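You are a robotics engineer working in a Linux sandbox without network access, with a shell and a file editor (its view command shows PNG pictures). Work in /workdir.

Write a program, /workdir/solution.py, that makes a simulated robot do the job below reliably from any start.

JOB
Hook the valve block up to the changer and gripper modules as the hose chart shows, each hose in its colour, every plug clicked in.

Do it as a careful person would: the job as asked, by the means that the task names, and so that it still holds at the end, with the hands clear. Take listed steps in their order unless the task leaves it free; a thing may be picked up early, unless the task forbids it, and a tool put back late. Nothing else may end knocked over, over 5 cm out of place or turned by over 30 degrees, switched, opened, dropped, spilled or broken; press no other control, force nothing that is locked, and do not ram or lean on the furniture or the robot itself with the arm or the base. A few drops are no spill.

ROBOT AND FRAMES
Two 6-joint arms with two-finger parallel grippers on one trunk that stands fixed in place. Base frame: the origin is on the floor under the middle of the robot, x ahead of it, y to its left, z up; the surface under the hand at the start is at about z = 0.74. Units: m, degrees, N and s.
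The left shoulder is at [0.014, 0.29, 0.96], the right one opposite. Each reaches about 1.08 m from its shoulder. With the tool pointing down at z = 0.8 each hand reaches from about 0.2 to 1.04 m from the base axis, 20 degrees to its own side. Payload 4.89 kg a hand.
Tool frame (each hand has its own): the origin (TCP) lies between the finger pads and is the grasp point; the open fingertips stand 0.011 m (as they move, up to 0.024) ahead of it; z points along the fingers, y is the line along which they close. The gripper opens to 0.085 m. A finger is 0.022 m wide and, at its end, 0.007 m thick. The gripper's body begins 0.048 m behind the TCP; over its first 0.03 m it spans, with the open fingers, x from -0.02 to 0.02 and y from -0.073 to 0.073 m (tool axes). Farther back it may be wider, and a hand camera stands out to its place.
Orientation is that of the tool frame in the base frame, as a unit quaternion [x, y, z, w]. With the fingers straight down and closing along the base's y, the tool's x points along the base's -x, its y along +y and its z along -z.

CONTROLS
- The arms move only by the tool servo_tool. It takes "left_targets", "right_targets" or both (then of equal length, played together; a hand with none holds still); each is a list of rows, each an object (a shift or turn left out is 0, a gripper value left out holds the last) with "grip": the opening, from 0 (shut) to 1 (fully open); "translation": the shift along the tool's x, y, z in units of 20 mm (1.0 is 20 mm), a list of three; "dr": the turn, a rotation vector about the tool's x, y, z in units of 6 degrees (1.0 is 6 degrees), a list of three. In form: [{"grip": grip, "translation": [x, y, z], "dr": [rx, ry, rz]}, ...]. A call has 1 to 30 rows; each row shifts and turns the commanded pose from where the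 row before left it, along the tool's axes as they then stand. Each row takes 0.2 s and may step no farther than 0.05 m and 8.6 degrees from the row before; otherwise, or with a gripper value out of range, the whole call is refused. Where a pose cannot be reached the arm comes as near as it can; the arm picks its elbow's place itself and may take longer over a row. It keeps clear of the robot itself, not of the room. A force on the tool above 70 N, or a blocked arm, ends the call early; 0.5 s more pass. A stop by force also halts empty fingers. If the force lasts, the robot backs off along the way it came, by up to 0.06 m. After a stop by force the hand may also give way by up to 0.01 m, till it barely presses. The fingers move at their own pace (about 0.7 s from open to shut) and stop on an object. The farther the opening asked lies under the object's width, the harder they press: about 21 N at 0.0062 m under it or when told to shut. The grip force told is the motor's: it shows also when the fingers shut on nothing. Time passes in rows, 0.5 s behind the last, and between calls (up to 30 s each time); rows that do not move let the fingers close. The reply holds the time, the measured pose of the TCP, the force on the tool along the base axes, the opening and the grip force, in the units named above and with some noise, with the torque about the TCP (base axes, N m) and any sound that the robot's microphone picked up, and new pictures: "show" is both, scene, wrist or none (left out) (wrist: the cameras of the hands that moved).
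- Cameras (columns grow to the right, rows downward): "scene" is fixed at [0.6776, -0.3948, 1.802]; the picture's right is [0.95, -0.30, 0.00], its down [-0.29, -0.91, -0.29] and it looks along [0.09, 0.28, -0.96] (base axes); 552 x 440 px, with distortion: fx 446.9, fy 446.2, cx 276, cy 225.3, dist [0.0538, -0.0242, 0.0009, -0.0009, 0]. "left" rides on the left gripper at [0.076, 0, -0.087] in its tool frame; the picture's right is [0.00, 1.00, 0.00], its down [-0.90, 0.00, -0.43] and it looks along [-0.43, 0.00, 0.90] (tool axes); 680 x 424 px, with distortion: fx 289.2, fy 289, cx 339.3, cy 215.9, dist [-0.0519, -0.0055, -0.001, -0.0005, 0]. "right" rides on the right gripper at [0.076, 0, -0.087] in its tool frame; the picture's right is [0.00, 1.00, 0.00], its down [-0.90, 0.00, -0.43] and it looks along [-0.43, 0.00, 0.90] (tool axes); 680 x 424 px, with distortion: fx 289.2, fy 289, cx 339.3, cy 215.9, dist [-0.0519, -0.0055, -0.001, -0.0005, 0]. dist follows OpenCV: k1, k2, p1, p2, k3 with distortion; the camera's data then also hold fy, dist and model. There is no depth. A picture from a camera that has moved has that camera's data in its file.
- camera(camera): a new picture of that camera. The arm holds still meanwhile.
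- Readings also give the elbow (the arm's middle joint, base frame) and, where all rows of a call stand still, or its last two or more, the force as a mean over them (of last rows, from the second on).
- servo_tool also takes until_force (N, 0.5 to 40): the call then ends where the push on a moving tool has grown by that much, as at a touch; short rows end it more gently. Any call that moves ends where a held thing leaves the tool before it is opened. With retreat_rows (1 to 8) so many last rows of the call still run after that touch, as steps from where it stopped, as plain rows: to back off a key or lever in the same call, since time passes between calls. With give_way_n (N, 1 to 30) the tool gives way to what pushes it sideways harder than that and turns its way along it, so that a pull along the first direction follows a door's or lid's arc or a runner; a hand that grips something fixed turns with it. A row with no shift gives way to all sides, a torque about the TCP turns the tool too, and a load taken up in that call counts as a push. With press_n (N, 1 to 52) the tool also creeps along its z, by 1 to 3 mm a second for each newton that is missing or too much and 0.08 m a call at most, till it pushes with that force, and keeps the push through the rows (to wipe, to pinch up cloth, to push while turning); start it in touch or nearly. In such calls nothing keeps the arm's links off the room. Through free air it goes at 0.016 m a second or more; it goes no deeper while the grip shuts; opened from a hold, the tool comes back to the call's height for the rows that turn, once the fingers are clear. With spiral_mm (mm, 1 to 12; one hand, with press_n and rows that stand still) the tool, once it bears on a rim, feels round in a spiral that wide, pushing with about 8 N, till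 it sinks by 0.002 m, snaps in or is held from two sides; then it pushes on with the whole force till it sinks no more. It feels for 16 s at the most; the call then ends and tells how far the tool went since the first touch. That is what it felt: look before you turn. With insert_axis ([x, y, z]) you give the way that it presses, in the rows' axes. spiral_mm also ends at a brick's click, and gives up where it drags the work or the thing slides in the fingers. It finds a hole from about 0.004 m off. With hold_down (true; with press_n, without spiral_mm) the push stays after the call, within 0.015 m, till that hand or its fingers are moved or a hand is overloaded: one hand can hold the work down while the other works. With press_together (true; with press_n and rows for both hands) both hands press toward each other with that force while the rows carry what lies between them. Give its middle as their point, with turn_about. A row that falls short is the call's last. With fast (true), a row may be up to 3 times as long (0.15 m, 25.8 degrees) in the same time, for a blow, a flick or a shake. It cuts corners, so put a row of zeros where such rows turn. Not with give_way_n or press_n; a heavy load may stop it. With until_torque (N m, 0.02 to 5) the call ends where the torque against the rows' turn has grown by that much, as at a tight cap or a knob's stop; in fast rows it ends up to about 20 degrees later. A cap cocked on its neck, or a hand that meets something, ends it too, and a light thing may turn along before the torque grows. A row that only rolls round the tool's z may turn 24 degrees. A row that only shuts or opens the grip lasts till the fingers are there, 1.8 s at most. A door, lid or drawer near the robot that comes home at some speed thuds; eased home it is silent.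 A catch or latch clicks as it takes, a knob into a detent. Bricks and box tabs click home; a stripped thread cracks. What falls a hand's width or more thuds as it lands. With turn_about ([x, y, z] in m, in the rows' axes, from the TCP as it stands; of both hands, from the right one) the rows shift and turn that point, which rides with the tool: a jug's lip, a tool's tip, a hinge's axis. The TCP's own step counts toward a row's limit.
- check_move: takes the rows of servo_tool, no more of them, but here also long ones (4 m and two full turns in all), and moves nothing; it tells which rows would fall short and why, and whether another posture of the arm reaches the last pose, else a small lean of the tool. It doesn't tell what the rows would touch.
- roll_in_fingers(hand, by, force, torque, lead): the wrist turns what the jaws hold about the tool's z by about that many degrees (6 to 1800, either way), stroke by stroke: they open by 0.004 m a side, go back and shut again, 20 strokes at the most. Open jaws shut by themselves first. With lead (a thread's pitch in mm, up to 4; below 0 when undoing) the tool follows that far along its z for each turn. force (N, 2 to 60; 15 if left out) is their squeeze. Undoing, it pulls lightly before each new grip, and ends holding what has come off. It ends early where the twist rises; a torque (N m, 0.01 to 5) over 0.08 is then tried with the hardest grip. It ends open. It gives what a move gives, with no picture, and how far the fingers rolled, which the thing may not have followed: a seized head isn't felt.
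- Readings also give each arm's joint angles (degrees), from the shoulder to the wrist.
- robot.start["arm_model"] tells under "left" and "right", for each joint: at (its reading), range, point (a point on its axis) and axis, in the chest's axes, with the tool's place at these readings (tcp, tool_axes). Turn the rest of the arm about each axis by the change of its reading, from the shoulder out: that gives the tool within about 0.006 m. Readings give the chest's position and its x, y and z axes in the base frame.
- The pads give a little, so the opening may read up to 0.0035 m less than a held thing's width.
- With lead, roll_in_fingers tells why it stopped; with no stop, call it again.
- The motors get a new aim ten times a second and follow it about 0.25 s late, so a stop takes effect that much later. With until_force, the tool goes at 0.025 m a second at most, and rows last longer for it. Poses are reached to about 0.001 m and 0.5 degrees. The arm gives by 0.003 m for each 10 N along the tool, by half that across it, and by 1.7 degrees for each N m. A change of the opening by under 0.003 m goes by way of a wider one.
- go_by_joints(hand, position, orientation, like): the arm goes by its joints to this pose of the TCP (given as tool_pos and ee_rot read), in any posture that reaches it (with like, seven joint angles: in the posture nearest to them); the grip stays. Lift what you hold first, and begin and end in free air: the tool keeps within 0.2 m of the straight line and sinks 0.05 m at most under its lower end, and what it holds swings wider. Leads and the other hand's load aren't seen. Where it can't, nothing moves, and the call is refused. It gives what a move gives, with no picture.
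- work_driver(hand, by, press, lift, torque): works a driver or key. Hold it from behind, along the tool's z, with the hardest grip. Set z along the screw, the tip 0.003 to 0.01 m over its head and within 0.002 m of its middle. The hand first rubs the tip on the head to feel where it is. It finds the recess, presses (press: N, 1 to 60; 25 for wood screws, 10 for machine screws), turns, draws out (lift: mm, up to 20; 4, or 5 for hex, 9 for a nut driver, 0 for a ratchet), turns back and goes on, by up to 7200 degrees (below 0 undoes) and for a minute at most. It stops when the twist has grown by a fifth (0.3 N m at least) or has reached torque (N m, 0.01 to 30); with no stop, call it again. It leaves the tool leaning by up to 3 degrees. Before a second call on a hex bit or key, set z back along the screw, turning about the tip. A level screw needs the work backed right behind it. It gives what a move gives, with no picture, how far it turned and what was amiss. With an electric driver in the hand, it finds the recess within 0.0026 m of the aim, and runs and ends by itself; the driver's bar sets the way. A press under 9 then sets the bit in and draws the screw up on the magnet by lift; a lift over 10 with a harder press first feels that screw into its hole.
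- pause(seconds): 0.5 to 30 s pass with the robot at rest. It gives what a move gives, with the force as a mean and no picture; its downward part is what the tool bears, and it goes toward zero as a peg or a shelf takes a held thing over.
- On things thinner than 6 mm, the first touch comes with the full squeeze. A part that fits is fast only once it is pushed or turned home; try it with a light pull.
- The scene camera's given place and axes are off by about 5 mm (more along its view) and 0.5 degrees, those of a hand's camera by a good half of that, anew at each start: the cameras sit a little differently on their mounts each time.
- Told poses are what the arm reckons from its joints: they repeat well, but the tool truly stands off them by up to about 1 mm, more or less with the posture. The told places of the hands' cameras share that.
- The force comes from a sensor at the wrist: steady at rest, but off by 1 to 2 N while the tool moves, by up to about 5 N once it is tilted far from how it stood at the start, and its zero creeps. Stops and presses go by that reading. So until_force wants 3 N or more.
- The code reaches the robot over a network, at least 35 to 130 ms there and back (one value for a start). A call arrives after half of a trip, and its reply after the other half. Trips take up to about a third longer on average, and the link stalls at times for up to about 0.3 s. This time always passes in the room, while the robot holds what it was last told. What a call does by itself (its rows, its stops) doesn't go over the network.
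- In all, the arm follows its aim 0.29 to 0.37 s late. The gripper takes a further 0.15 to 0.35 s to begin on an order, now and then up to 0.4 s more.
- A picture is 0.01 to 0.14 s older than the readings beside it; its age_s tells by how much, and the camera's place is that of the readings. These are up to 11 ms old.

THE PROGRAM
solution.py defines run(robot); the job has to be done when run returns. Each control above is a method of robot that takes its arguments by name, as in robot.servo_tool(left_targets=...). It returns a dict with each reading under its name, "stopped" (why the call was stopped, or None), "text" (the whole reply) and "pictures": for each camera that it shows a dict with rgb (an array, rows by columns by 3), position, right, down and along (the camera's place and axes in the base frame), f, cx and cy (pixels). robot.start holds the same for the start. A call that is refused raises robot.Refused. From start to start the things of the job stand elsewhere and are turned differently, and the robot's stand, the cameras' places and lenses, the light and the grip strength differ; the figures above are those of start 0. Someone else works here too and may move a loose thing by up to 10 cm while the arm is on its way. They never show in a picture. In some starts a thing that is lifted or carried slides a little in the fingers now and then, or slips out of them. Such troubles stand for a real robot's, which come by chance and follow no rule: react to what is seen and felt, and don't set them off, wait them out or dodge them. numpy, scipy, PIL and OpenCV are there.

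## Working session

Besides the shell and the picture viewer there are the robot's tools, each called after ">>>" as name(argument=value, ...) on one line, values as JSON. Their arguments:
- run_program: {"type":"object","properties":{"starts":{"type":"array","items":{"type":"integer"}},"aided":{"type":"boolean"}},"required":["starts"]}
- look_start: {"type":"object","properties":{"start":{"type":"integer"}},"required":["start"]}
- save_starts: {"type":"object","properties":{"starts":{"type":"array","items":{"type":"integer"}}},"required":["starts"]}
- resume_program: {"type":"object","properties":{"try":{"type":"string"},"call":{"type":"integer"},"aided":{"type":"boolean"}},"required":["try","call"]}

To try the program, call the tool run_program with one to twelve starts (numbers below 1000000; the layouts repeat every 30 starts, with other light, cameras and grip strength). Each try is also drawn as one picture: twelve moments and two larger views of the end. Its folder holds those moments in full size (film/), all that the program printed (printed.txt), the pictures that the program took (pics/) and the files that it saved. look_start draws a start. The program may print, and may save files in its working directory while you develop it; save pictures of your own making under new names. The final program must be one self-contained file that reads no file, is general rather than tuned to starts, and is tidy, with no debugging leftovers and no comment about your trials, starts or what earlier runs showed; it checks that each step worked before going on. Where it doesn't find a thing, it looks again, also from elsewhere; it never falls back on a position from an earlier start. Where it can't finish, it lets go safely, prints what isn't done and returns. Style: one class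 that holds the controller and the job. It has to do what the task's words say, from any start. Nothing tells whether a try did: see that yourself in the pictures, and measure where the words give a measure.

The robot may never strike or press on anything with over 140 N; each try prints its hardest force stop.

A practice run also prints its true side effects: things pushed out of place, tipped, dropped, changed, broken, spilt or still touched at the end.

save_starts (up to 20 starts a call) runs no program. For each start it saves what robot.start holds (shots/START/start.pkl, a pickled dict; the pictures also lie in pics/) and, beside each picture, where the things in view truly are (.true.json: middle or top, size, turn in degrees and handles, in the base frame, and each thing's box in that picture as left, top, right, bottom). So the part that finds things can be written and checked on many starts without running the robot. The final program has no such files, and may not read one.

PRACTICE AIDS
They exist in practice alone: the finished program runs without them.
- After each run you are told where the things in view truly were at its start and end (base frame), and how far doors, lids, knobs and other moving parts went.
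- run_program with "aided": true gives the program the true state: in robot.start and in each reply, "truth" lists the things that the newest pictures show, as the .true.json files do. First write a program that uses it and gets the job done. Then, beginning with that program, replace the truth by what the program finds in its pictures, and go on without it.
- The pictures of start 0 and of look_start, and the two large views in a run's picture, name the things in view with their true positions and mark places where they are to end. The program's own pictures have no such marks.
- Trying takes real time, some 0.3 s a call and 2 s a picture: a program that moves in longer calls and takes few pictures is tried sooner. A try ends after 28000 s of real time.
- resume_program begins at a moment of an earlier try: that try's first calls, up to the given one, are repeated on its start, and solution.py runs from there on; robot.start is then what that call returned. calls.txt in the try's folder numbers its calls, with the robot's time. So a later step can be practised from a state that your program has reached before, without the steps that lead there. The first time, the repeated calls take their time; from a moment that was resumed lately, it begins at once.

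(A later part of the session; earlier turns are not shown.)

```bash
        """Whether points lie where a row's hose arches once it is connected."""
        ports = self.ports[list(row[:2])]
        return ((np.abs(points[..., 1] - ports[:, 1].mean()) < np.ptp(ports[:, 1]) / 2 + 0.03)
                & (points[..., 0] > ports[:, 0].mean() - 0.24))

    def hose_holds(self, scene, hose):
        """Places to take a hose by, the best first: near its middle, or near its loose plug if
        the other one is seated."""
        room = self.room(scene, self.clutter(scene, hose) | self.outline(scene, hose.ends, 0))
        tethered = hose.ends[0].port is not None
        holds = []
        for index in range(4, len(hose.course) - 4, 2):
            at, rest = hose.course[index], (len(hose.course) - 1 - index) * 0.005
            run = hose.course[index + 2] - hose.course[index - 2]
            yaw = np.degrees(np.arctan2(run[1], run[0]))
            far = np.delete(hose.course, np.s_[max(index - 6, 0):index + 7], axis=0)
            free = min(self.finger_room(scene, room, at, yaw), np.linalg.norm(far - at, axis=1).min() - 0.016)
            off = rest - 0.04 if tethered else rest - HOSE_LENGTH / 2
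            if abs(off) < 0.1 and at[0] > self.edges.front + 0.008 and self.block_gap(at) > 0.03:
                lengths = [rest] if tethered else [rest, HOSE_LENGTH - rest]
                holds.append(Record(colour=hose.colour, at=at, yaw=yaw, eye=scene.eye, lengths=lengths,
                                    cost=10 * abs(off) + 150 * max(0.008 - free, 0) + self.setbacks_at(at)))
        return sorted(holds, key=lambda hold: hold.cost)

    def resting_places(self, scene, hose, hold, rows, goal):
        """Places (x, y, yaw) to lay the hose down at, with its plugs in the open, away from these
        rows and the bench's edges, and near the goal; the best first."""
        taken = self.clutter(scene, hose) | (self.block_gap(scene.ground) < 0.015) | ~scene.seen
        for row in rows:
            taken |= self.under_row(row, scene.ground)
        room = self.room(scene, taken)
        others = [plug for plug in scene.plugs if all(plug is not end for end in hose.ends)]
        spacing = self.room(scene, self.outline(scene, others, 0) | (self.block_gap(scene.ground) <= 0))
        tethered = len(hold.lengths) == 1
        places = np.array(list(product(np.arange(self.edges.front + 0.035, self.ports[0, 0], 0.02),
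                                       np.arange(self.edges.right + 0.1, self.edges.left - 0.1, 0.015),
                                       range(-120, 121, 15))))
        start, along = np.c_[places[:, :2], np.zeros(len(places))], self.heading(places[:, 2])
        cost = 0.004 * np.abs(places[:, 2])
        for length in hold.lengths:
            plug = start + (length + PLUG_HALF) * along
            edge = np.min([self.edges.left - plug[:, 1], plug[:, 1] - self.edges.right,
                           plug[:, 0] - self.edges.front + 0.04], axis=0)
            free = self.sample(room, self.on_map(scene, plug))
            cost += (25 * np.maximum(0.06 - free, 0) + 60 * np.maximum(0.12 - edge, 0)
                     + 1.5 * np.abs(plug[:, 1] - goal)) * (2 if tethered else 1)
        legs = start + np.linspace(0, max(hold.lengths), 8)[:, None, None] * along
        cost += 30 * np.maximum(0.05 - self.sample(spacing, self.on_map(scene, legs)).min(axis=0), 0)
        order = np.argsort(cost)
        return zip(places[order], cost[order])

    def laying_path(self, pose, hold, hose, place):
        """Poses that lift the hose until its plugs hang free, and draw it out taut at a place."""
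        hang = max(hold.lengths) + 2 * PLUG_HALF
        loose = np.mean([end.at for end in hose.ends if end.port is None], axis=0)
        along, quarter = self.heading(place[2]), 90 * (len(hold.lengths) - 1)
        yaw = min((place[2] + turn + side for turn in (-360, 0, 360) for side in (quarter, -quarter)),
                  key=lambda yaw: abs(yaw - pose[3]) + abs(yaw))
        offset = np.radians(place[2] - yaw)

        def pose_at(point, height, lean):
            return self.placed(HEEL * UP, np.r_[point[:2], BENCH + height], yaw,
                               lean * np.cos(offset), lean * np.sin(offset))

        touch = np.r_[place[:2], 0] + (hang + 0.01) * along
        path = [self.shifted(pose, 0.03 * UP),
                np.r_[(hold.at + loose)[:2] / 2, BENCH + hang + 0.085, pose[3:]],
                pose_at(touch - 0.02 * along, hang + 0.06, 25), pose_at(touch, hang, 25)]
        for angle in np.radians([15, 30, 45, 60, 75]):
            radius = hang + 0.008 * angle - 0.005
            path.append(pose_at(touch - radius * np.sin(angle) * along, radius * np.cos(angle), 25 * np.cos(angle)))
        return path + [pose_at(place, 0.02, 0)]

    def lay_aside(self, scene, hose, rows, goal):
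        """Takes a hose up and lays it where its plugs are free of these rows and easy to pick."""
        self.moves_aside += 1
        anchor = hose.ends[0].port
        options = []
        for hold in self.hose_holds(scene, hose)[:3]:
            places = list(self.resting_places(scene, hose, hold, rows, goal))[:6000:2]
            for hand, turn in product(SIDE, (0, 180, -180)):
                pose = self.placed(HEEL * UP, hold.at, hold.yaw + turn, 0)
                if not (self.reaches(hand, pose) and self.clears_blocks(hold.at, pose[3])):
                    continue
                for place, cost in places:
                    if np.hypot(place[0] - 0.06, place[1] - 0.42 * SIDE[hand]) > 0.9:
                        continue
                    if anchor is not None and np.hypot(*place[:2] - self.ports[anchor, :2]) > 0.39 - hold.lengths[0]:
                        continue
                    path = self.laying_path(pose, hold, hose, place)
                    slack = anchor is None or all(
                        np.linalg.norm(step[:3] - self.ports[anchor]) < HOSE_LENGTH - hold.lengths[0] - 0.01
                        for step in path[1:])
                    if slack and all(self.reaches(hand, step) for step in path):
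                        options.append((cost + hold.cost + 0.002 * abs(pose[3]), hand, hold, pose[3], place))
                        break
        if not options:
            raise RuntimeError("there is no way to lay the hose aside")
        _, hand, hold, yaw, place = min(options, key=lambda option: option[0])
        self.make_room(hand)
        self.note_setback(hold.at)
        shots = [self.look_from(hand, pose, grip=READY) for pose in self.close_look(hand, hold, yaw)[:2]]
        piece = self.locate_part(shots, hold, self.hose_pattern)
        if piece.score < 0.4:
            raise RuntimeError("the hose is not where it was seen")
        tip = np.r_[piece.at[:2], BENCH if piece.at[2] < BENCH + 0.005 else piece.at[2] - 0.0035]
        pose = self.placed(HEEL * UP, tip, yaw + self.wrap(piece.yaw - hold.yaw), 0)
        self.take(hand, pose, 0.0015, 0.0055)
        path = self.laying_path(pose, hold, hose, place)
        self.carry(hand, *path[:3], step=0.025, rest=4)
        self.carry(hand, *path[3:], step=0.02)
        self.let_go(hand)
        self.setbacks.pop()
E
cat > parts/70_job.py <<'E'

    # --------------------------------------------------------------------- job

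    def open_rows(self):
        return [row for row in self.chart if not all(port in self.seated for port in row[:2])]

    def awkwardness(self, scene, hose):
        """For each end of a hose, how hemmed in it is; and how much lies on top of the hose."""
        clutter = self.clutter(scene, hose)
        ends = []
        for plug in hose.ends:
            others = [end for end in hose.ends if end is not plug]
            room = self.room(scene, clutter | self.outline(scene, others, 0))
            free = self.finger_room(scene, room, plug.at - 0.005 * self.heading(plug.yaw), plug.yaw)
            ends.append(max(1 - free / 0.006, 0) + self.setbacks_at(plug.at))
        colours = self.sample(scene.maps, self.on_map(scene, hose.course))[:, :BRASS]
        covered = np.sum((colours.argmax(axis=1) != hose.colour) & (colours.max(axis=1) > 0.3))
        return ends, min(covered / 4, 1)

    def first_move(self, hose, row, hemmed):
        """Cost, plug and port of the best way to begin a row with a hose as it lies."""
        moves = [(np.inf, None, None)]
        for (plug, other), (port, second) in product(permutations((hose.ends * 2)[:2]), permutations(row[:2])):
            span = np.linalg.norm((other.at - self.ports[port])[:2])
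            travel = np.sign(self.ports[port, 1] - plug.at[1])
            if span < 0.52 and self.plug_grasp(plug, port) and self.plug_grasp(other, second):
                cost = 4 * max(span - 0.25, 0) + 1.5 * hemmed[hose.ends[0] is not plug]
                cost += 0.5 * ((plug.at[1] - other.at[1]) * (self.ports[port, 1] - self.ports[second, 1]) < 0)
                cost += 0.7 * (travel * (other.at[1] - plug.at[1]) > 0)
                moves.append((cost + 0.5 * hemmed[hose.ends[0] is plug and len(hemmed) - 1], plug, port))
        return min(moves, key=lambda move: move[0])

    def plan(self, hoses, rows, costs, buried):
        """Order of rows and hoses with the least laying aside; costs are those of a direct start."""
        @lru_cache(maxsize=None)
        def best(left, unused):
            aside = frozenset().union(*(buried[row] for row in rows if row not in left))
            plans = [(6.0 * len(left), ())]
            for row, index in product(left, unused):
                if hoses[index].colour == row[2]:
                    rest = unused - {index}
                    now, later = costs[row, index]
                    cost = len(buried[row] & rest - aside)
                    cost += 0 if index in aside else now if len(left) == len(rows) else later
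                    further, steps = best(left - {row}, rest)
                    plans.append((cost + further, ((row, index),) + steps))
            return min(plans)

        return best(frozenset(rows), frozenset(range(len(hoses))))[1]

    def begin_row(self):
        """Plugs in the first end of a hose, or lays a hose aside to prepare for that."""
        middle = (self.ports[0, 1] + self.ports[-1, 1]) / 2
        shift = 0.03 * self.random.uniform(-1, 1) * bool(self.setbacks)
        scene = self.survey({hand: middle + shift + 0.25 * side for hand, side in SIDE.items()},
                            range(len(COLOURS)))
        hoses, rows = scene.hoses, self.open_rows()
        states = [self.awkwardness(scene, hose) for hose in hoses]
        moves, costs = {}, {}
        for row, (index, hose) in product(rows, enumerate(hoses)):
            if hose.colour == row[2]:
                hemmed, covered = states[index]
                moves[row, index] = self.first_move(hose, row, hemmed)
                costs[row, index] = (min(moves[row, index][0], 1.6) + 0.6 * covered + 3 * (len(hose.ends) == 1),
                                     min(self.first_move(hose, row, [0, 0])[0], 1.2))
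        patient = self.moves_aside < 14
        buried = {row: frozenset(index for index, hose in enumerate(hoses) if patient and len(hose.ends) == 2
                                 and self.under_row(row, np.array([end.at for end in hose.ends])).any())
                  for row in rows}
        steps = self.plan(hoses, rows, costs, buried)
        if not steps:
            self.note_setback(np.zeros(3))
            raise RuntimeError("no hose of a wanted colour is in sight")
        row, index = steps[0]
        cost, plug, port = moves[row, index]
        blockers = buried[row] - {index}
        if blockers or plug is None or (cost > 1.6 and patient):
            index = min(blockers, key=lambda other: states[other][1], default=index)
            turn = next((count for count, step in enumerate(steps) if step[1] == index), len(steps) - 1)
            earlier = [done for done in self.chart if done not in rows] + [step[0] for step in steps[:turn]]
            self.lay_aside(scene, hoses[index], earlier, self.ports[list(steps[turn][0][:2]), 1].mean())
            return
        self.strangers = [end for hose in hoses if hose is not hoses[index] for end in hose.ends]
        self.trailing = hoses[index].ends[hoses[index].ends[0] is plug and -1].at
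        self.connect(plug, port)

    def finish_row(self, row):
        """Follows the hose from the row's seated plug, and plugs in its other end."""
        anchor, port = row[:2] if row[0] in self.seated else row[1::-1]
        between = (self.ports[anchor, 1] + self.trailing[1]) / 2
        hose = None
        for offset in (0, 0.1, -0.1):
            place = np.clip(between, *self.ports[anchor, 1] + [-0.15, 0.15]) + offset
            hand = "left" if place > 0 else "right"
            self.make_room(hand)
            seen = self.survey({hand: place}, [row[2]])
            found = next(hose for hose in seen.hoses if hose.ends[0].port == anchor)
            if len(found.ends) == 2 and (hose is None or found.certainty > hose.certainty):
                scene, hose = seen, found
            if hose and hose.certainty > 3:
                break
        if hose is None:
            self.seats_in_doubt = True
            raise RuntimeError("the hose's other end is not in sight")
        plug = hose.ends[1]
        self.trailing = plug.at
        if not (self.plug_grasp(plug, port) and self.connect(plug, port, anchor)):
            done = [other for other in self.chart if other not in self.open_rows()]
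            self.lay_aside(scene, hose, done, self.ports[port, 1])

    def check_seats(self):
        """Looks at every plug that should be seated, and pushes home one that stands out."""
        self.seats_in_doubt = False
        for ports in np.array_split(np.arange(len(self.ports)), 4):
            if not any(port in self.seated for port in ports):
                continue
            middle = self.ports[ports].mean(axis=0)
            hand = "left" if middle[1] > 0 else "right"
            self.make_room(hand)
            shot = self.look_from(hand, self.viewpoint(middle - 0.015 * AHEAD, 0.22, 0, 60), grip=1)
            for port in filter(self.seated.__contains__, ports.tolist()):
                socket, out = self.sockets[hand][port], np.arange(-0.002, 0.011, 0.0005)
                parts = np.c_[socket[:3] - np.outer(SEATED + out, self.heading(socket[3])),
                              np.tile([socket[3], 0], (len(out), 1))]
                scores = self.agreement([shot], self.seated[port], self.plug_pattern(1.2), parts)
                self.seat_scores = (port, scores.max(), out[scores.argmax()])
                print("seat", self.seat_scores)

    def run(self):
        try:
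            self.find_ports()
            self.chart = self.read_chart(self.calibrate("left") + self.calibrate("right"))
        except RuntimeError as trouble:
            print(f"Not done: no hose is connected, because {trouble}.")
            return
        for _ in range(70):
            try:
                self.recover()
                if self.seats_in_doubt or not self.open_rows():
                    self.check_seats()
                rows = self.open_rows()
                if not rows:
                    break
                begun = [row for row in rows if row[0] in self.seated or row[1] in self.seated]
                if begun:
                    self.finish_row(begun[0])
                else:
                    self.begin_row()
            except RuntimeError as trouble:
                print(f"Trying again: {trouble}.")
        self.recover()
        self.move({hand: [self.rest_pose(hand)] for hand in SIDE}, grip=1)
        if self.open_rows():
            print("Not done: valves", *(self.chart.index(row) + 1 for row in self.open_rows()))


def run(robot):
    HoseJob(robot).run()
E
cat > dbg_run.py <<'E'
import builtins as _b, traceback as _tb
_LOG=[]
def print(*a):
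    s=' '.join(str(x) for x in a); _LOG.append(s)
    if _J and not _J[0].replay: open('log.txt','a').write(s+'\n')
    else: _b.print(s)
_J=[]
def _f(x):
    if isinstance(x,Record):
        if hasattr(x,'ends'): return 'H['+','.join(_f(e) for e in x.ends)+f' c{x.certainty:.0f}]'
        if hasattr(x,'at'): return f"{'RYB'[x.colour]}({x.at[0]:.4f},{x.at[1]:.4f},{x.at[2]:.4f} y{x.yaw:.0f} p{getattr(x,'pitch',0):.0f} s{getattr(x,'score',0):.2f})"
        if hasattr(x,'hoses'): return f'scene({len(x.plugs)} plugs, {[len(h.ends) for h in x.hoses]}, cert {min([h.certainty for h in x.hoses],default=0):.1f})'
        return '#'
    if isinstance(x,np.ndarray): return str(np.round(x,4).tolist()) if x.size<8 else '#'
    if isinstance(x,(float,np.floating)): return f'{x:.4f}'
    if isinstance(x,(list,tuple)): return '('+','.join(_f(e) for e in x)+')' if len(x)<10 else '#'
    if isinstance(x,dict): return '{'+','.join(f'{k}:{_f(v)}' for k,v in x.items())+'}' if len(x)<4 else '#'
    return '#' if callable(x) else str(x)
def _wrap(name,pre,post):
    f=getattr(HoseJob,name)
    def g(s,*a,**k):
        n=lambda: f"[{len(s.robot.log)-1 if not s.replay else s.robot.i} t{s.state['clock']:.0f}]"
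        if pre: print(n(),name,*[_f(x) for x in a])
        out=f(s,*a,**k)
        if post: print('  ',n(),name,'->',_f(out),post(s,a) if callable(post) else '')
        return out
    setattr(HoseJob,name,g)
_wrap('connect',1,0); _wrap('lay_aside',1,0); _wrap('survey',0,1); _wrap('locate_part',0,1); _wrap('crowding',0,1); _wrap('plan',0,1); _wrap('read_chart',0,lambda s,a:_f(s.mount))
_wrap('find_edges',0,lambda s,a:''); _wrap('held_plug',0,lambda s,a:'was '+_f(a[2])+_f(a[3]))
_wrap('take',0,lambda s,a:f"{a[0]} {_f(a[1])} op {s.opening(a[0])} F {s.force(a[0])}")
_wrap('push',0,lambda s,a:f"{s.heard} F {s.force(a[0])} op {s.opening(a[0])} {s.state['stopped']}")
def run(robot,replay=False):
    r=robot if replay else _Rec(robot); j=HoseJob(r); j.replay=replay; _J[:]=[j]
    try: j.run()
    except Exception: print(_tb.format_exc()); _b.print(_tb.format_exc()[-600:])
    finally:
        if not replay: r.save(); _b.print(len(j.seated),'seated; aside',j.moves_aside,'|',' '.join(l[14:] for l in _LOG if l.startswith('Trying'))[:700])
E
python mk.py dbg_base.py dbg_run.py && cat > t_plan.py <<'E'
from t_chart import *
for s in (0,2,5,8,11,14):
    j,r,shots=setup(s)
    del j.reaches
    j.chart=[(4+i,m,c) for i,(m,c) in enumerate(zip((1,0,3,2,14,13,17,15,16),(2,0,1,2,0,1,2,0,1)))]
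    middle=np.r_[j.ports[:,:2].mean(0)-[0.16,0],BENCH+0.004]
    V=[j.rectify([j.shot(*p) for p in pics(r.log,h)[-2:]],middle,-LEFT,-AHEAD,(1.44,0.56),0.00125) for h in SIDE]
    j.panorama=lambda p:V
    f=j.plan
    def plan(hoses,*a):
        t=time.time(); st=f(hoses,*a); print(s,round(time.time()-t,1),[(row[0]-3,'RYB'[row[2]],round(float(hoses[i].ends[0].at[1]-j.ports[8,1]),2)) for row,i in st]); return st
    j.plan=plan
    j.connect=lambda *a:print('connect',a[0].at,a[1])
    def cl(hand,hold,yaw): print('aside',hand,hold.at,hold.lengths,yaw,sys._getframe(1).f_locals['place'],sys._getframe(1).f_locals['_']); raise Done()
    j.close_look=cl
    t=time.time()
    try: j.begin_row()
    except Done: pass
    print(vars(j.edges),round(time.time()-t,1))
E
python t_plan.py
```

```text
0 0.2 [(9, 'Y', -0.26), (8, 'R', 0.12), (2, 'R', 0.18), (1, 'B', -0.17), (3, 'Y', 0.38), (4, 'B', -0.04), (5, 'R', -0.08), (6, 'Y', 0.25), (7, 'B', -0.4)]
aside right [ 0.6177 -0.1102  0.744 ] [0.22, 0.225] 81.9306567085227 [ 0.6044 -0.263  60.    ] 2.8279149279171296
{'front': np.float64(0.569382164006657), 'left': np.float64(0.37815422522935704), 'right': np.float64(-0.4830297013419459)} 12.1
2 0.2 [(2, 'R', 0.14), (1, 'B', 0.01), (3, 'Y', 0.38), (4, 'B', -0.18), (5, 'R', -0.15), (6, 'Y', -0.28), (7, 'B', -0.33), (8, 'R', 0.06), (9, 'Y', 0.21)]Traceback (most recent call last):
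  File "/workdir/t_plan.py", line 17, in <module>
    try: j.begin_row()
         ~~~~~~~~~~~^^
  File "/workdir/job.py", line 1142, in begin_row
    self.lay_aside(scene, hoses[index], earlier, self.ports[list(steps[turn][0][:2]), 1].mean())
    ~~~~~~~~~~~~~~^^^^^^^^^^^^^^^^^^^^^^^^^^^^^^^^^^^^^^^^^^^^^^^^^^^^^^^^^^^^^^^^^^^^^^^^^^^^^^
  File "/workdir/job.py", line 1046, in lay_aside
    raise RuntimeError("there is no way to lay the hose aside")
RuntimeError: there is no way to lay the hose aside
```

```bash
cd /workdir; ls; wc -l parts/*.py; cat parts/00_head.py parts/10_motion.py
```

```text
base.py
dbg_base.py
dbg_data.py
dbg_run.py
dev.py
geo.py
job.py
mk.py
parts
pics
runs
sheet.py
shots
solution.py
start0
t_bundle.py
t_cal.py
t_chart.py
t_dims.py
t_plan.py
t_ring.py
t_survey.py
tmp
   59 parts/00_head.py
  118 parts/10_motion.py
  100 parts/20_camera.py
  125 parts/30_ports.py
   73 parts/40_chart.py
  105 parts/50_plugs.py
  182 parts/55_hoses.py
  162 parts/60_handle.py
  137 parts/65_aside.py
  158 parts/70_job.py
 1219 total
"""Hooks the valve block up to the changer and gripper modules as the hose chart shows.

The hand cameras find the ports, read the chart and trace the hoses. Each hose is then
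plugged in end by end; hoses that would get buried under finished ones are laid aside first.

A pose is [x, y, z, yaw, tilt, roll] of the TCP: with all angles zero the fingers point down,
and tilt swings their tips forward, in the direction of yaw.
"""
from functools import lru_cache
from itertools import combinations, permutations, product
from types import SimpleNamespace as Record

import cv2
import numpy as np
from scipy.optimize import least_squares, linear_sum_assignment
from scipy.spatial import cKDTree
from scipy.spatial.transform import Rotation

SIDE = {"left": 1, "right": -1}
COLOURS = ("red", "yellow", "blue")
BRASS = 3                                       # colour map that follows those of COLOURS
AHEAD, LEFT, UP = np.eye(3)

BENCH = 0.74
CAMERA = np.array([0.076, 0.0, -0.087])         # hand camera in the tool frame
CLEAR_ROWS = 236                                # picture rows that the fingers never cover
HEEL = np.array([0.011, 0.0, 0.024])            # lowest corner of a tilted fingertip
READY = 0.27                                    # grip value that just clears a plug
CARRY = BENCH + 0.125                           # height of the TCP over blocks and hoses

HOSE_RADIUS = 0.002
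HOSE_LENGTH = 0.445
PLUG_RADIUS = 0.007
PLUG_HALF = 0.021                               # from a plug's middle to its tip or tail
SEATED = 0.011                                  # from a seated plug's middle to the face


class HoseJob:
    """Controller of both arms, and the job that they do."""

    def __init__(self, robot):
        self.robot = robot
        self.state = robot.start
        self.aim = {hand: np.zeros(6) for hand in SIDE}
        self.aim = {hand: self.pose(hand) for hand in SIDE}
        self.mount = {hand: np.zeros(6) for hand in SIDE}
        self.white = {}
        self.ports = self.block = None
        self.sockets = {}
        self.chart = []
        self.edges = None
        self.seated = {}
        self.strangers = []
        self.setbacks = []
        self.moves_aside = 0
        self.picked = None
        self.seats_in_doubt = False
        self.random = np.random.default_rng(0)
        self.heard = ""

    # ------------------------------------------------------------------ motion

    @staticmethod
    def attitude(pose):
        """Rotation of the tool frame in a pose."""
        turn = Rotation.from_euler("ZYX", [pose[3], -pose[4], pose[5]], degrees=True)
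        return turn * Rotation.from_quat([0, 1, 0, 0])

    @staticmethod
    def heading(yaw, pitch=0.0):
        """Unit vectors for angles in degrees."""
        yaw, pitch = np.broadcast_arrays(np.radians(yaw), np.radians(pitch))
        return np.stack([np.cos(yaw) * np.cos(pitch), np.sin(yaw) * np.cos(pitch),
                         np.sin(pitch)], -1)

    @staticmethod
    def wrap(angle):
        return (angle + 180) % 360 - 180

    @staticmethod
    def shifted(pose, shift):
        return np.r_[pose[:3] + shift, pose[3:]]

    def placed(self, point, place, yaw, tilt, roll=0.0):
        """Pose that puts a point of the tool frame at a place."""
        pose = np.r_[place, yaw, tilt, roll]
        return self.shifted(pose, -self.attitude(pose).apply(point))

    def pose(self, hand):
        """Measured pose, its yaw counted on from that of the aim."""
        turn = Rotation.from_quat(self.state[f"{hand}_ee_rot"]) * self.attitude(np.zeros(6)).inv()
        yaw, pitch, roll = turn.as_euler("ZYX", degrees=True)
        yaw = self.aim[hand][3] + self.wrap(yaw - self.aim[hand][3])
        return np.r_[self.state[f"{hand}_tool_pos"], yaw, -pitch, roll]

    def force(self, hand):
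        return np.array(self.state[f"{hand}_force"], float)

    def opening(self, hand):
        return self.state[f"{hand}_opening"]

    def reaches(self, hand, pose):
        """Whether the arm gets to a pose with its elbow still bent and its wrist in range."""
        along = self.attitude(pose).apply(UP)
        wrist = pose[:3] - 0.242 * along - [0.06, 0.42 * SIDE[hand], 0.96]
        radius = np.hypot(*wrist[:2])
        if radius < 0.3:
            return False
        azimuth = np.degrees(np.arctan2(wrist[1], wrist[0]) + SIDE[hand] * np.arcsin(0.134 / radius))
        link = np.cross(along, self.heading(azimuth + 90))
        fore = wrist - 0.1 * link / np.linalg.norm(link)
        stretch = np.hypot(fore @ self.heading(azimuth), fore[2])
        return stretch < 0.806 and abs(pose[3] - azimuth) < 165

    def rows(self, start, path, step):
        """Rows of servo_tool that lead from a pose through further ones."""
        rows = []
        for end in path:
            count = int(np.ceil(max(np.linalg.norm(end[:3] - start[:3]) / step,
                                    np.abs(end[3:] - start[3:]).sum() / 8.4, 1)))
            poses = np.linspace(start, end, count + 1)
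            for here, there in zip(poses, poses[1:]):
                back = self.attitude(here).inv()
                turn = (back * self.attitude(there)).as_rotvec(degrees=True)
                rows.append({"translation": (back.apply(there[:3] - here[:3]) / 0.02).tolist(),
                             "dr": (turn / 6).tolist()})
            start = end
        return rows

    def servo(self, rows, **options):
        """Plays rows for one hand or both; tells whether they ran to their end."""
        count = max(map(len, rows.values()))
        self.heard = ""
        for first in range(0, count, 30):
            part = {f"{hand}_targets": (own + [{}] * (count - len(own)))[first:first + 30]
                    for hand, own in rows.items()}
            self.state = self.robot.servo_tool(**part, **options)
            self.heard += str(self.state.get("heard") or "")
            self.seats_in_doubt |= "pop" in self.heard
            if self.state["stopped"] or "out of reach" in self.state["text"]:
                self.aim.update({hand: self.pose(hand) for hand in rows})
                return False
        return True

    def move(self, paths, grip=None, step=0.045, rest=0, **options):
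        """Takes hands through their poses; raises RuntimeError if one doesn't get there."""
        rows = {hand: self.rows(self.aim[hand], path, step) + [{} for _ in range(rest)]
                for hand, path in paths.items()}
        if grip is not None:
            for own in rows.values():
                own[0]["grip"] = grip
        if not self.servo(rows, **options):
            raise RuntimeError(f"a move ended early: {self.state['stopped'] or 'out of reach'}")
        for hand, path in paths.items():
            self.aim[hand] = np.array(path[-1], float)
            error = self.pose(hand) - self.aim[hand]
            if np.linalg.norm(error[:3]) > 0.015:
                self.aim[hand] += error
                raise RuntimeError("a hand ended off its aim")
            if np.linalg.norm(self.force(hand)) < 3.5:
                self.aim[hand] += 0.5 * error

    def go(self, hand, *path, **options):
        self.move({hand: path}, **options)

    def set_grip(self, hand, grip):
        self.servo({hand: [{"grip": grip}]})

    @staticmethod
    def rest_pose(hand):
        return np.array([0.46, 0.60 * SIDE[hand], 1.05, 0, 0, 0])

    def make_room(self, hand):
        """Sends the other arm to its rest."""
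        other = next(name for name in SIDE if name != hand)
        if np.linalg.norm(self.aim[other][:3] - self.rest_pose(other)[:3]) > 0.02:
            self.go(other, self.rest_pose(other))
```

```bash
cd /workdir; cat parts/20_camera.py parts/30_ports.py parts/40_chart.py
```

```text
    # ---------------------------------------------------------------- pictures

    def look(self, paths, grip=None):
        """Moves the hands and gives a picture from each."""
        self.move(paths, grip=grip, rest=1, show="wrist")
        return {hand: self.shot(hand, self.state["pictures"][hand]) for hand in paths}

    def look_from(self, hand, *path, grip=None):
        return self.look({hand: path}, grip)[hand]

    def shot(self, hand, picture):
        """A picture with its camera, corrected for that camera's colour cast and mount."""
        rgb = picture["rgb"].astype(np.float32)
        if hand not in self.white:
            bench = np.median(rgb[:CLEAR_ROWS // 2].reshape(-1, 3), axis=0)
            self.white[hand] = bench / bench.mean()
        axes = Rotation.from_matrix([picture[name] for name in ("right", "down", "along")])
        shot = Record(rgb=rgb / self.white[hand], maps=None,
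                      eye=np.array(picture["position"], float), axes=axes.as_matrix(),
                      focus=np.array([picture["f"], picture.get("fy", picture["f"])]),
                      centre=np.array([picture["cx"], picture["cy"]]),
                      dist=np.array(picture.get("dist", np.zeros(5)), float))
        return self.remounted(shot, self.mount[hand])

    @staticmethod
    def remounted(shot, mount):
        """The shot with its camera shifted and turned in its own axes."""
        return Record(**{**vars(shot), "eye": shot.eye + mount[:3] @ shot.axes,
                         "axes": Rotation.from_rotvec(mount[3:]).as_matrix() @ shot.axes})

    @staticmethod
    def project(shot, points):
        """Pixels at which points show."""
        seen = (points - shot.eye) @ shot.axes.T
        depth = np.maximum(seen[..., 2], 1e-4)
        x, y = seen[..., 0] / depth, seen[..., 1] / depth
        if shot.dist.any():
            k1, k2, p1, p2, k3 = shot.dist
            r2 = np.minimum(x * x + y * y, 3.0)
            scale = 1 + r2 * (k1 + r2 * (k2 + r2 * k3)) + 2 * (p1 * y + p2 * x)
            x, y = x * scale + p2 * r2, y * scale + p1 * r2
        return np.stack([x, y], -1) * shot.focus + shot.centre

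    @staticmethod
    def locate(view, pixels):
        """Points of a rectified view's plane that show at pixels."""
        return view.origin + np.asarray(pixels, float) @ view.axes[:2] * view.pitch

    @staticmethod
    def sample(image, pixels):
        """Interpolated values of an image at pixels, zero outside it."""
        flat = np.float32(pixels).reshape(-1, 2)
        grid = np.resize(flat, (-(-len(flat) // 512), 512, 2))
        values = cv2.remap(image, grid, None, cv2.INTER_LINEAR)
        tail = image.shape[2:]
        return values.reshape((-1,) + tail)[:len(flat)].reshape(np.shape(pixels)[:-1] + tail)

    def rectify(self, shots, middle, across, down, size, pitch):
        """Shots from one place joined into the view of a plane, pitch metres to the pixel."""
        axes = np.array([across, down, np.cross(across, down)], float)
        origin = middle - np.array(size) / 2 @ axes[:2]
        eye = np.mean([shot.eye for shot in shots], axis=0)
        corner = axes @ (origin - eye)
        view = Record(eye=eye, axes=axes, dist=np.zeros(5), maps=None,
                      focus=np.full(2, corner[2] / pitch), centre=-corner[:2] / pitch,
                      origin=origin, pitch=pitch)
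        columns, rows = (np.arange(round(length / pitch)) for length in size)
        points = self.locate(view, np.dstack(np.meshgrid(columns, rows)))
        total, weights = 0, 0
        for shot in shots:
            pixels = np.float32(self.project(shot, points))
            u, v = pixels[..., 0], pixels[..., 1]
            inside = np.minimum(np.minimum(u, shot.rgb.shape[1] - 1 - u), np.minimum(v, CLEAR_ROWS - v))
            weight = np.clip(inside, 0, 12)
            colours = cv2.remap(shot.rgb, pixels, None, cv2.INTER_CUBIC, borderMode=cv2.BORDER_REPLICATE)
            total, weights = total + colours * weight[..., None], weights + weight
        view.seen = weights > 0
        view.rgb = np.clip(total / np.maximum(weights, 1e-6)[..., None], 0, 255)
        return view

    def colour_maps(self, shot):
        """How far each pixel is red, yellow, blue and brass, from 0 to 1."""
        if shot.maps is None:
            rgb = cv2.GaussianBlur(shot.rgb, (0, 0), 0.5)
            hue, saturation, value = cv2.split(cv2.cvtColor(rgb, cv2.COLOR_RGB2HSV))
            vivid = saturation * value / (value + 15)

            def ramp(values, low, high):
                return np.clip((values - low) / (high - low), 0, 1)

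            def near(middle, half):
                return ramp(np.abs(self.wrap(hue - middle)), half + 5, half - 5)

            lemon = ramp((rgb[..., 1] - rgb[..., 2]) / (value + 5), 0.5, 0.6)
            shot.maps = np.float32(np.dstack([ramp(vivid, 0.15, 0.6) * near(0, 20),
                                              ramp(vivid, 0.15, 0.65) * near(50, 20),
                                              ramp(vivid, 0.2, 0.6) * near(220, 30),
                                              ramp(vivid, 0.12, 0.45) * near(42, 20) * (1 - lemon)]))
        return shot.maps

    # ------------------------------------------------------------------- ports

    def viewpoint(self, target, distance, yaw, elevation, side=0.0):
        """Pose from which the hand's camera sees a target just short of the fingertips."""
        eye = target - distance * self.heading(yaw, -elevation) + side * self.heading(yaw + 90)
        return self.placed(CAMERA, eye, yaw, 78 - elevation)

    def ring_response(self, view):
        """How much each pixel of an upright view looks like the middle of a brass ring."""
        half = int(0.013 / view.pitch)
        radius = np.hypot(*np.mgrid[-half:half + 1, -half:half + 1]) * view.pitch

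        def mean(image, inner, outer):
            kernel = np.clip(np.minimum(radius - inner, outer - radius) / view.pitch + 0.5, 0, 1)
            return cv2.filter2D(image, -1, np.float32(kernel / kernel.sum()))

        red, green, blue = cv2.split(view.rgb)
        warmth = (red + green) / 2 - blue
        ring = mean(red, 0.0035, 0.0075)
        warmer = mean(warmth, 0.0035, 0.008) - mean(warmth, 0.0085, 0.012)
        darker = ring - mean(red, -1, 0.0025)
        return np.sqrt(np.maximum(warmer, 0) * np.maximum(darker, 0)) / (ring + 20)

    @staticmethod
    def peaks(response, least, apart):
        """Local maxima as (column, row), to a fraction of a pixel, the strongest first."""
        top = (response >= cv2.dilate(response, np.ones((apart, apart)))) & (response > least)
        row, column = np.add(np.nonzero(top[1:-1, 1:-1]), 1)
        found = []
        for down, across in ((0, 1), (1, 0)):
            before, after = (response[row + k * down, column + k * across] for k in (-1, 1))
            bend = np.maximum(2 * response[row, column] - before - after, 1e-9)
            found.append((row if down else column) + (after - before) / bend / 2)
        return np.transpose(found)[np.argsort(-response[row, column])]

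    def ring_row(self, shot, depth):
        """Points on the lines of sight to the longest row of rings, from left to right."""
        view = self.rectify([shot], np.array([depth, shot.eye[1], BENCH + 0.04]),
                            -LEFT, -UP, (1.1, 0.16), 0.001)
        response = self.ring_response(view)
        found = self.peaks(response, 0.5 * response.max(), 15)[:40]
        best = found[:0]
        for one, other in combinations(found, 2):
            run, rise = other - one
            if abs(run) > 100 and abs(rise / run) < 0.08:
                off = found[:, 1] - one[1] - (found[:, 0] - one[0]) * rise / run
                best = max(best, found[np.abs(off) < 2.5], key=len)
        return self.locate(view, best[np.argsort(best[:, 0])])

    @staticmethod
    def meeting_point(eyes, points):
        """Point nearest to the lines of sight from eyes through points."""
        rays = np.subtract(points, eyes)
        rays /= np.linalg.norm(rays, axis=1, keepdims=True)
        across = np.eye(3) - rays[:, :, None] * rays[:, None]
        return np.linalg.solve(across.sum(axis=0), np.einsum("kij,kj->i", across, eyes))

    def sightings(self, shot, ports):
        """Which of the ports show in a shot, and at what pixels."""
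        across = (ports[-1] - ports[0]) * [1, 1, 0]
        width = np.linalg.norm(across)
        view = self.rectify([shot], (ports[0] + ports[-1]) / 2, across / width, -UP,
                            (width + 0.06, 0.06), 0.0005)
        whole = cv2.erode(np.uint8(view.seen), np.ones((45, 45)))
        found = self.locate(view, self.peaks(self.ring_response(view) * whole, 0.2, 41))
        gap, nearest = cKDTree(found).query(ports)
        seen = np.nonzero((gap < 0.014) & (np.linalg.norm(ports - shot.eye, axis=1) < 0.36))[0]
        return seen, self.project(shot, found[nearest[seen]])

    def find_ports(self):
        """Finds the row of ports, and parts it into the blocks by its gaps."""
        self.make_room("left")
        for depth, middle in product((0.9, 0.84, 0.96), (0.0, 0.08, -0.08)):
            target = np.array([depth, middle, BENCH + 0.04])
            shots = [self.look_from("left", self.viewpoint(target, 0.43, 0, elevation), grip=1)
                     for elevation in (44, 22)]
            rows = [self.ring_row(shot, depth) for shot in shots]
            if len(rows[0]) != len(rows[1]) or len(rows[0]) < 6:
                continue
            ports = np.array([self.meeting_point([shot.eye for shot in shots], pair)
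                              for pair in zip(*rows)])
            gaps = np.linalg.norm(np.diff(ports, axis=0), axis=1)
            block = np.r_[0, np.cumsum(gaps > 1.3 * np.median(gaps))]
            if block[-1] == 2 and 2 * np.sum(block == 1) == len(ports):
                self.ports, self.block = ports, block
                return
        raise RuntimeError("the ports were not found")

    def calibrate(self, hand):
        """Looks at the hand's half of the ports from several sides, and fits both the camera's
        seat on the hand and the places of the ports as this arm reckons them."""
        self.make_room(hand)
        half = len(self.ports) // 2
        own = self.ports[:half] if hand == "left" else self.ports[half:]
        middle = own.mean(axis=0)
        poses = [self.viewpoint(middle, 0.26, yaw, elevation)
                 for yaw, elevation in ((0, 60), (36, 42), (-36, 42), (0, 28))]
        poses += [self.viewpoint((middle + end) / 2, 0.19, 0, 45) for end in own[[0, -1]]]
        shots = [self.look_from(hand, pose, grip=1) for pose in poses if self.reaches(hand, pose)]
        sightings = [self.sightings(shot, self.ports) for shot in shots]
        if sum(len(seen) >= 4 for seen, _ in sightings) < 4:
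            raise RuntimeError(f"the {hand} camera could not make out the ports")

        members = [np.nonzero(self.block == block)[0] for block in range(3)]
        middles = np.array([self.ports[member].mean(axis=0) for member in members])
        place = np.concatenate([member - member.mean() for member in members])
        pitch = np.median(np.linalg.norm(np.diff(self.ports, axis=0), axis=1))
        spread = np.r_[[0.005] * 3, [0.006] * 3, [0.02] * 9, [3.0] * 3, 0.001]

        def layout(values):
            along = self.heading(values[15:18] - 90)[self.block] * (pitch + values[18])
            return (middles + values[6:15].reshape(3, 3))[self.block] + place[:, None] * along

        def misfit(values):
            ports = layout(values)
            errors = [(self.project(self.remounted(shot, values[:6]), ports[seen]) - pixels) / 0.3
                      for shot, (seen, pixels) in zip(shots, sightings)]
            return np.r_[np.concatenate(errors).ravel(), values / spread]

        values = least_squares(misfit, np.zeros(19), x_scale=spread, loss="soft_l1").x
        self.mount[hand] = values[:6]
        self.sockets[hand] = np.c_[layout(values), values[15:18][self.block]]
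        own[:] = layout(values)[:half] if hand == "left" else layout(values)[half:]
        return [self.remounted(shot, values[:6]) for shot in shots]

    # ------------------------------------------------------------------- chart

    @staticmethod
    def glyph(patch):
        """The leftmost dark letter that lies wholly in a patch, scaled to a common size."""
        grey = patch.mean(axis=2)
        paper = np.percentile(grey, 75)
        ink = np.clip((paper - grey) / (paper - np.percentile(grey, 2) + 1), 0, 1)
        _, _, boxes, _ = cv2.connectedComponentsWithStats(np.uint8(ink > 0.45))
        boxes = [box for box in boxes[1:] if 0.4 < box[3] / len(grey) < 0.97 and box[0] > 0]
        if not boxes:
            raise RuntimeError("a letter can't be read")
        left, top, width, height, _ = min(boxes, key=lambda box: box[0])
        letter = cv2.resize(ink[top:top + height, left:left + width], (16, 24),
                            interpolation=cv2.INTER_AREA)
        letter = cv2.GaussianBlur(letter, (0, 0), 1.0).ravel()
        return (letter - letter.mean()) / letter.std()

    def port_label(self, port, shots):
        """The letter over a port, from the shot that shows it largest."""
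        middle = self.ports[port] + 0.018 * UP
        views = [self.rectify([shot], middle, -LEFT, -UP, (0.03, 0.02), 0.0002) for shot in shots]
        views = [view for view in views if view.seen.all()]
        if not views:
            raise RuntimeError("a port's label was not in sight")
        view = max(views, key=lambda view: (middle - view.eye)[0] / np.linalg.norm(middle - view.eye) ** 2.5)
        return self.glyph(view.rgb)

    def chart_lines(self, shot, count):
        """Colour of the bar and letter beside it for each line of the chart, from the top."""
        view = self.rectify([shot], shot.eye + 0.35 * shot.axes[2] - 0.1 * shot.axes[1],
                            -shot.axes[0], -shot.axes[1], (0.6, 0.32), 0.0006)
        bars = []
        for colour in range(len(COLOURS)):
            mask = np.uint8(self.colour_maps(view)[..., colour] > 0.5)
            for outline in cv2.findContours(mask, cv2.RETR_EXTERNAL, cv2.CHAIN_APPROX_NONE)[0]:
                (x, y), sides, _ = cv2.minAreaRect(outline)
                if max(sides) > 5 * min(sides) > 40 and cv2.contourArea(outline) > 0.7 * np.prod(sides):
                    points = outline[:, 0]
                    ends = [points[np.abs(points[:, 0] - end) < 6].mean(axis=0)
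                            for end in (points[:, 0].min(), points[:, 0].max())]
                    bars.append((y, colour, ends))
        if len(bars) != count:
            raise RuntimeError("the chart is not wholly in sight")
        bars.sort(key=lambda bar: bar[0])
        square = [(x, 40 + 80 * line) for line in range(count) for x in (-800, -20)]
        warp, _ = cv2.findHomography(np.concatenate([ends for _, _, ends in bars]), np.float32(square))
        letters = cv2.warpPerspective(view.rgb, warp, (180, 80 * count), flags=cv2.INTER_CUBIC)
        return [(colour, self.glyph(letters[80 * line:80 * line + 80]))
                for line, (_, colour, _) in enumerate(bars)]

    def read_chart(self, shots):
        """Gives (valve port, module port, colour) for each line, by matching the chart's letters
        with the labels on the modules."""
        valves, modules = np.nonzero(self.block == 1)[0], np.nonzero(self.block != 1)[0]
        labels = np.array([self.port_label(port, shots) for port in modules])
        self.make_room("left")
        likeness, readings = 0, []
        for side, back, tilt in product((0, 0.04, -0.04), (0.075, 0.11), (64, 56)):
            eye = self.ports[valves].mean(axis=0) + [-back, side, 0.22]
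            shot = self.look_from("left", self.placed(CAMERA, eye, 0, tilt), grip=1)
            try:
                colours, letters = zip(*self.chart_lines(shot, len(valves)))
            except RuntimeError:
                continue
            likeness = likeness + (letters - np.mean(letters, axis=0)) @ (labels - labels.mean(axis=0)).T
            _, order = linear_sum_assignment(likeness, maximize=True)
            reading = list(zip(valves.tolist(), modules[order].tolist(), colours))
            if reading in readings:
                return reading
            readings.append(reading)
        raise RuntimeError("the chart could not be read")
```

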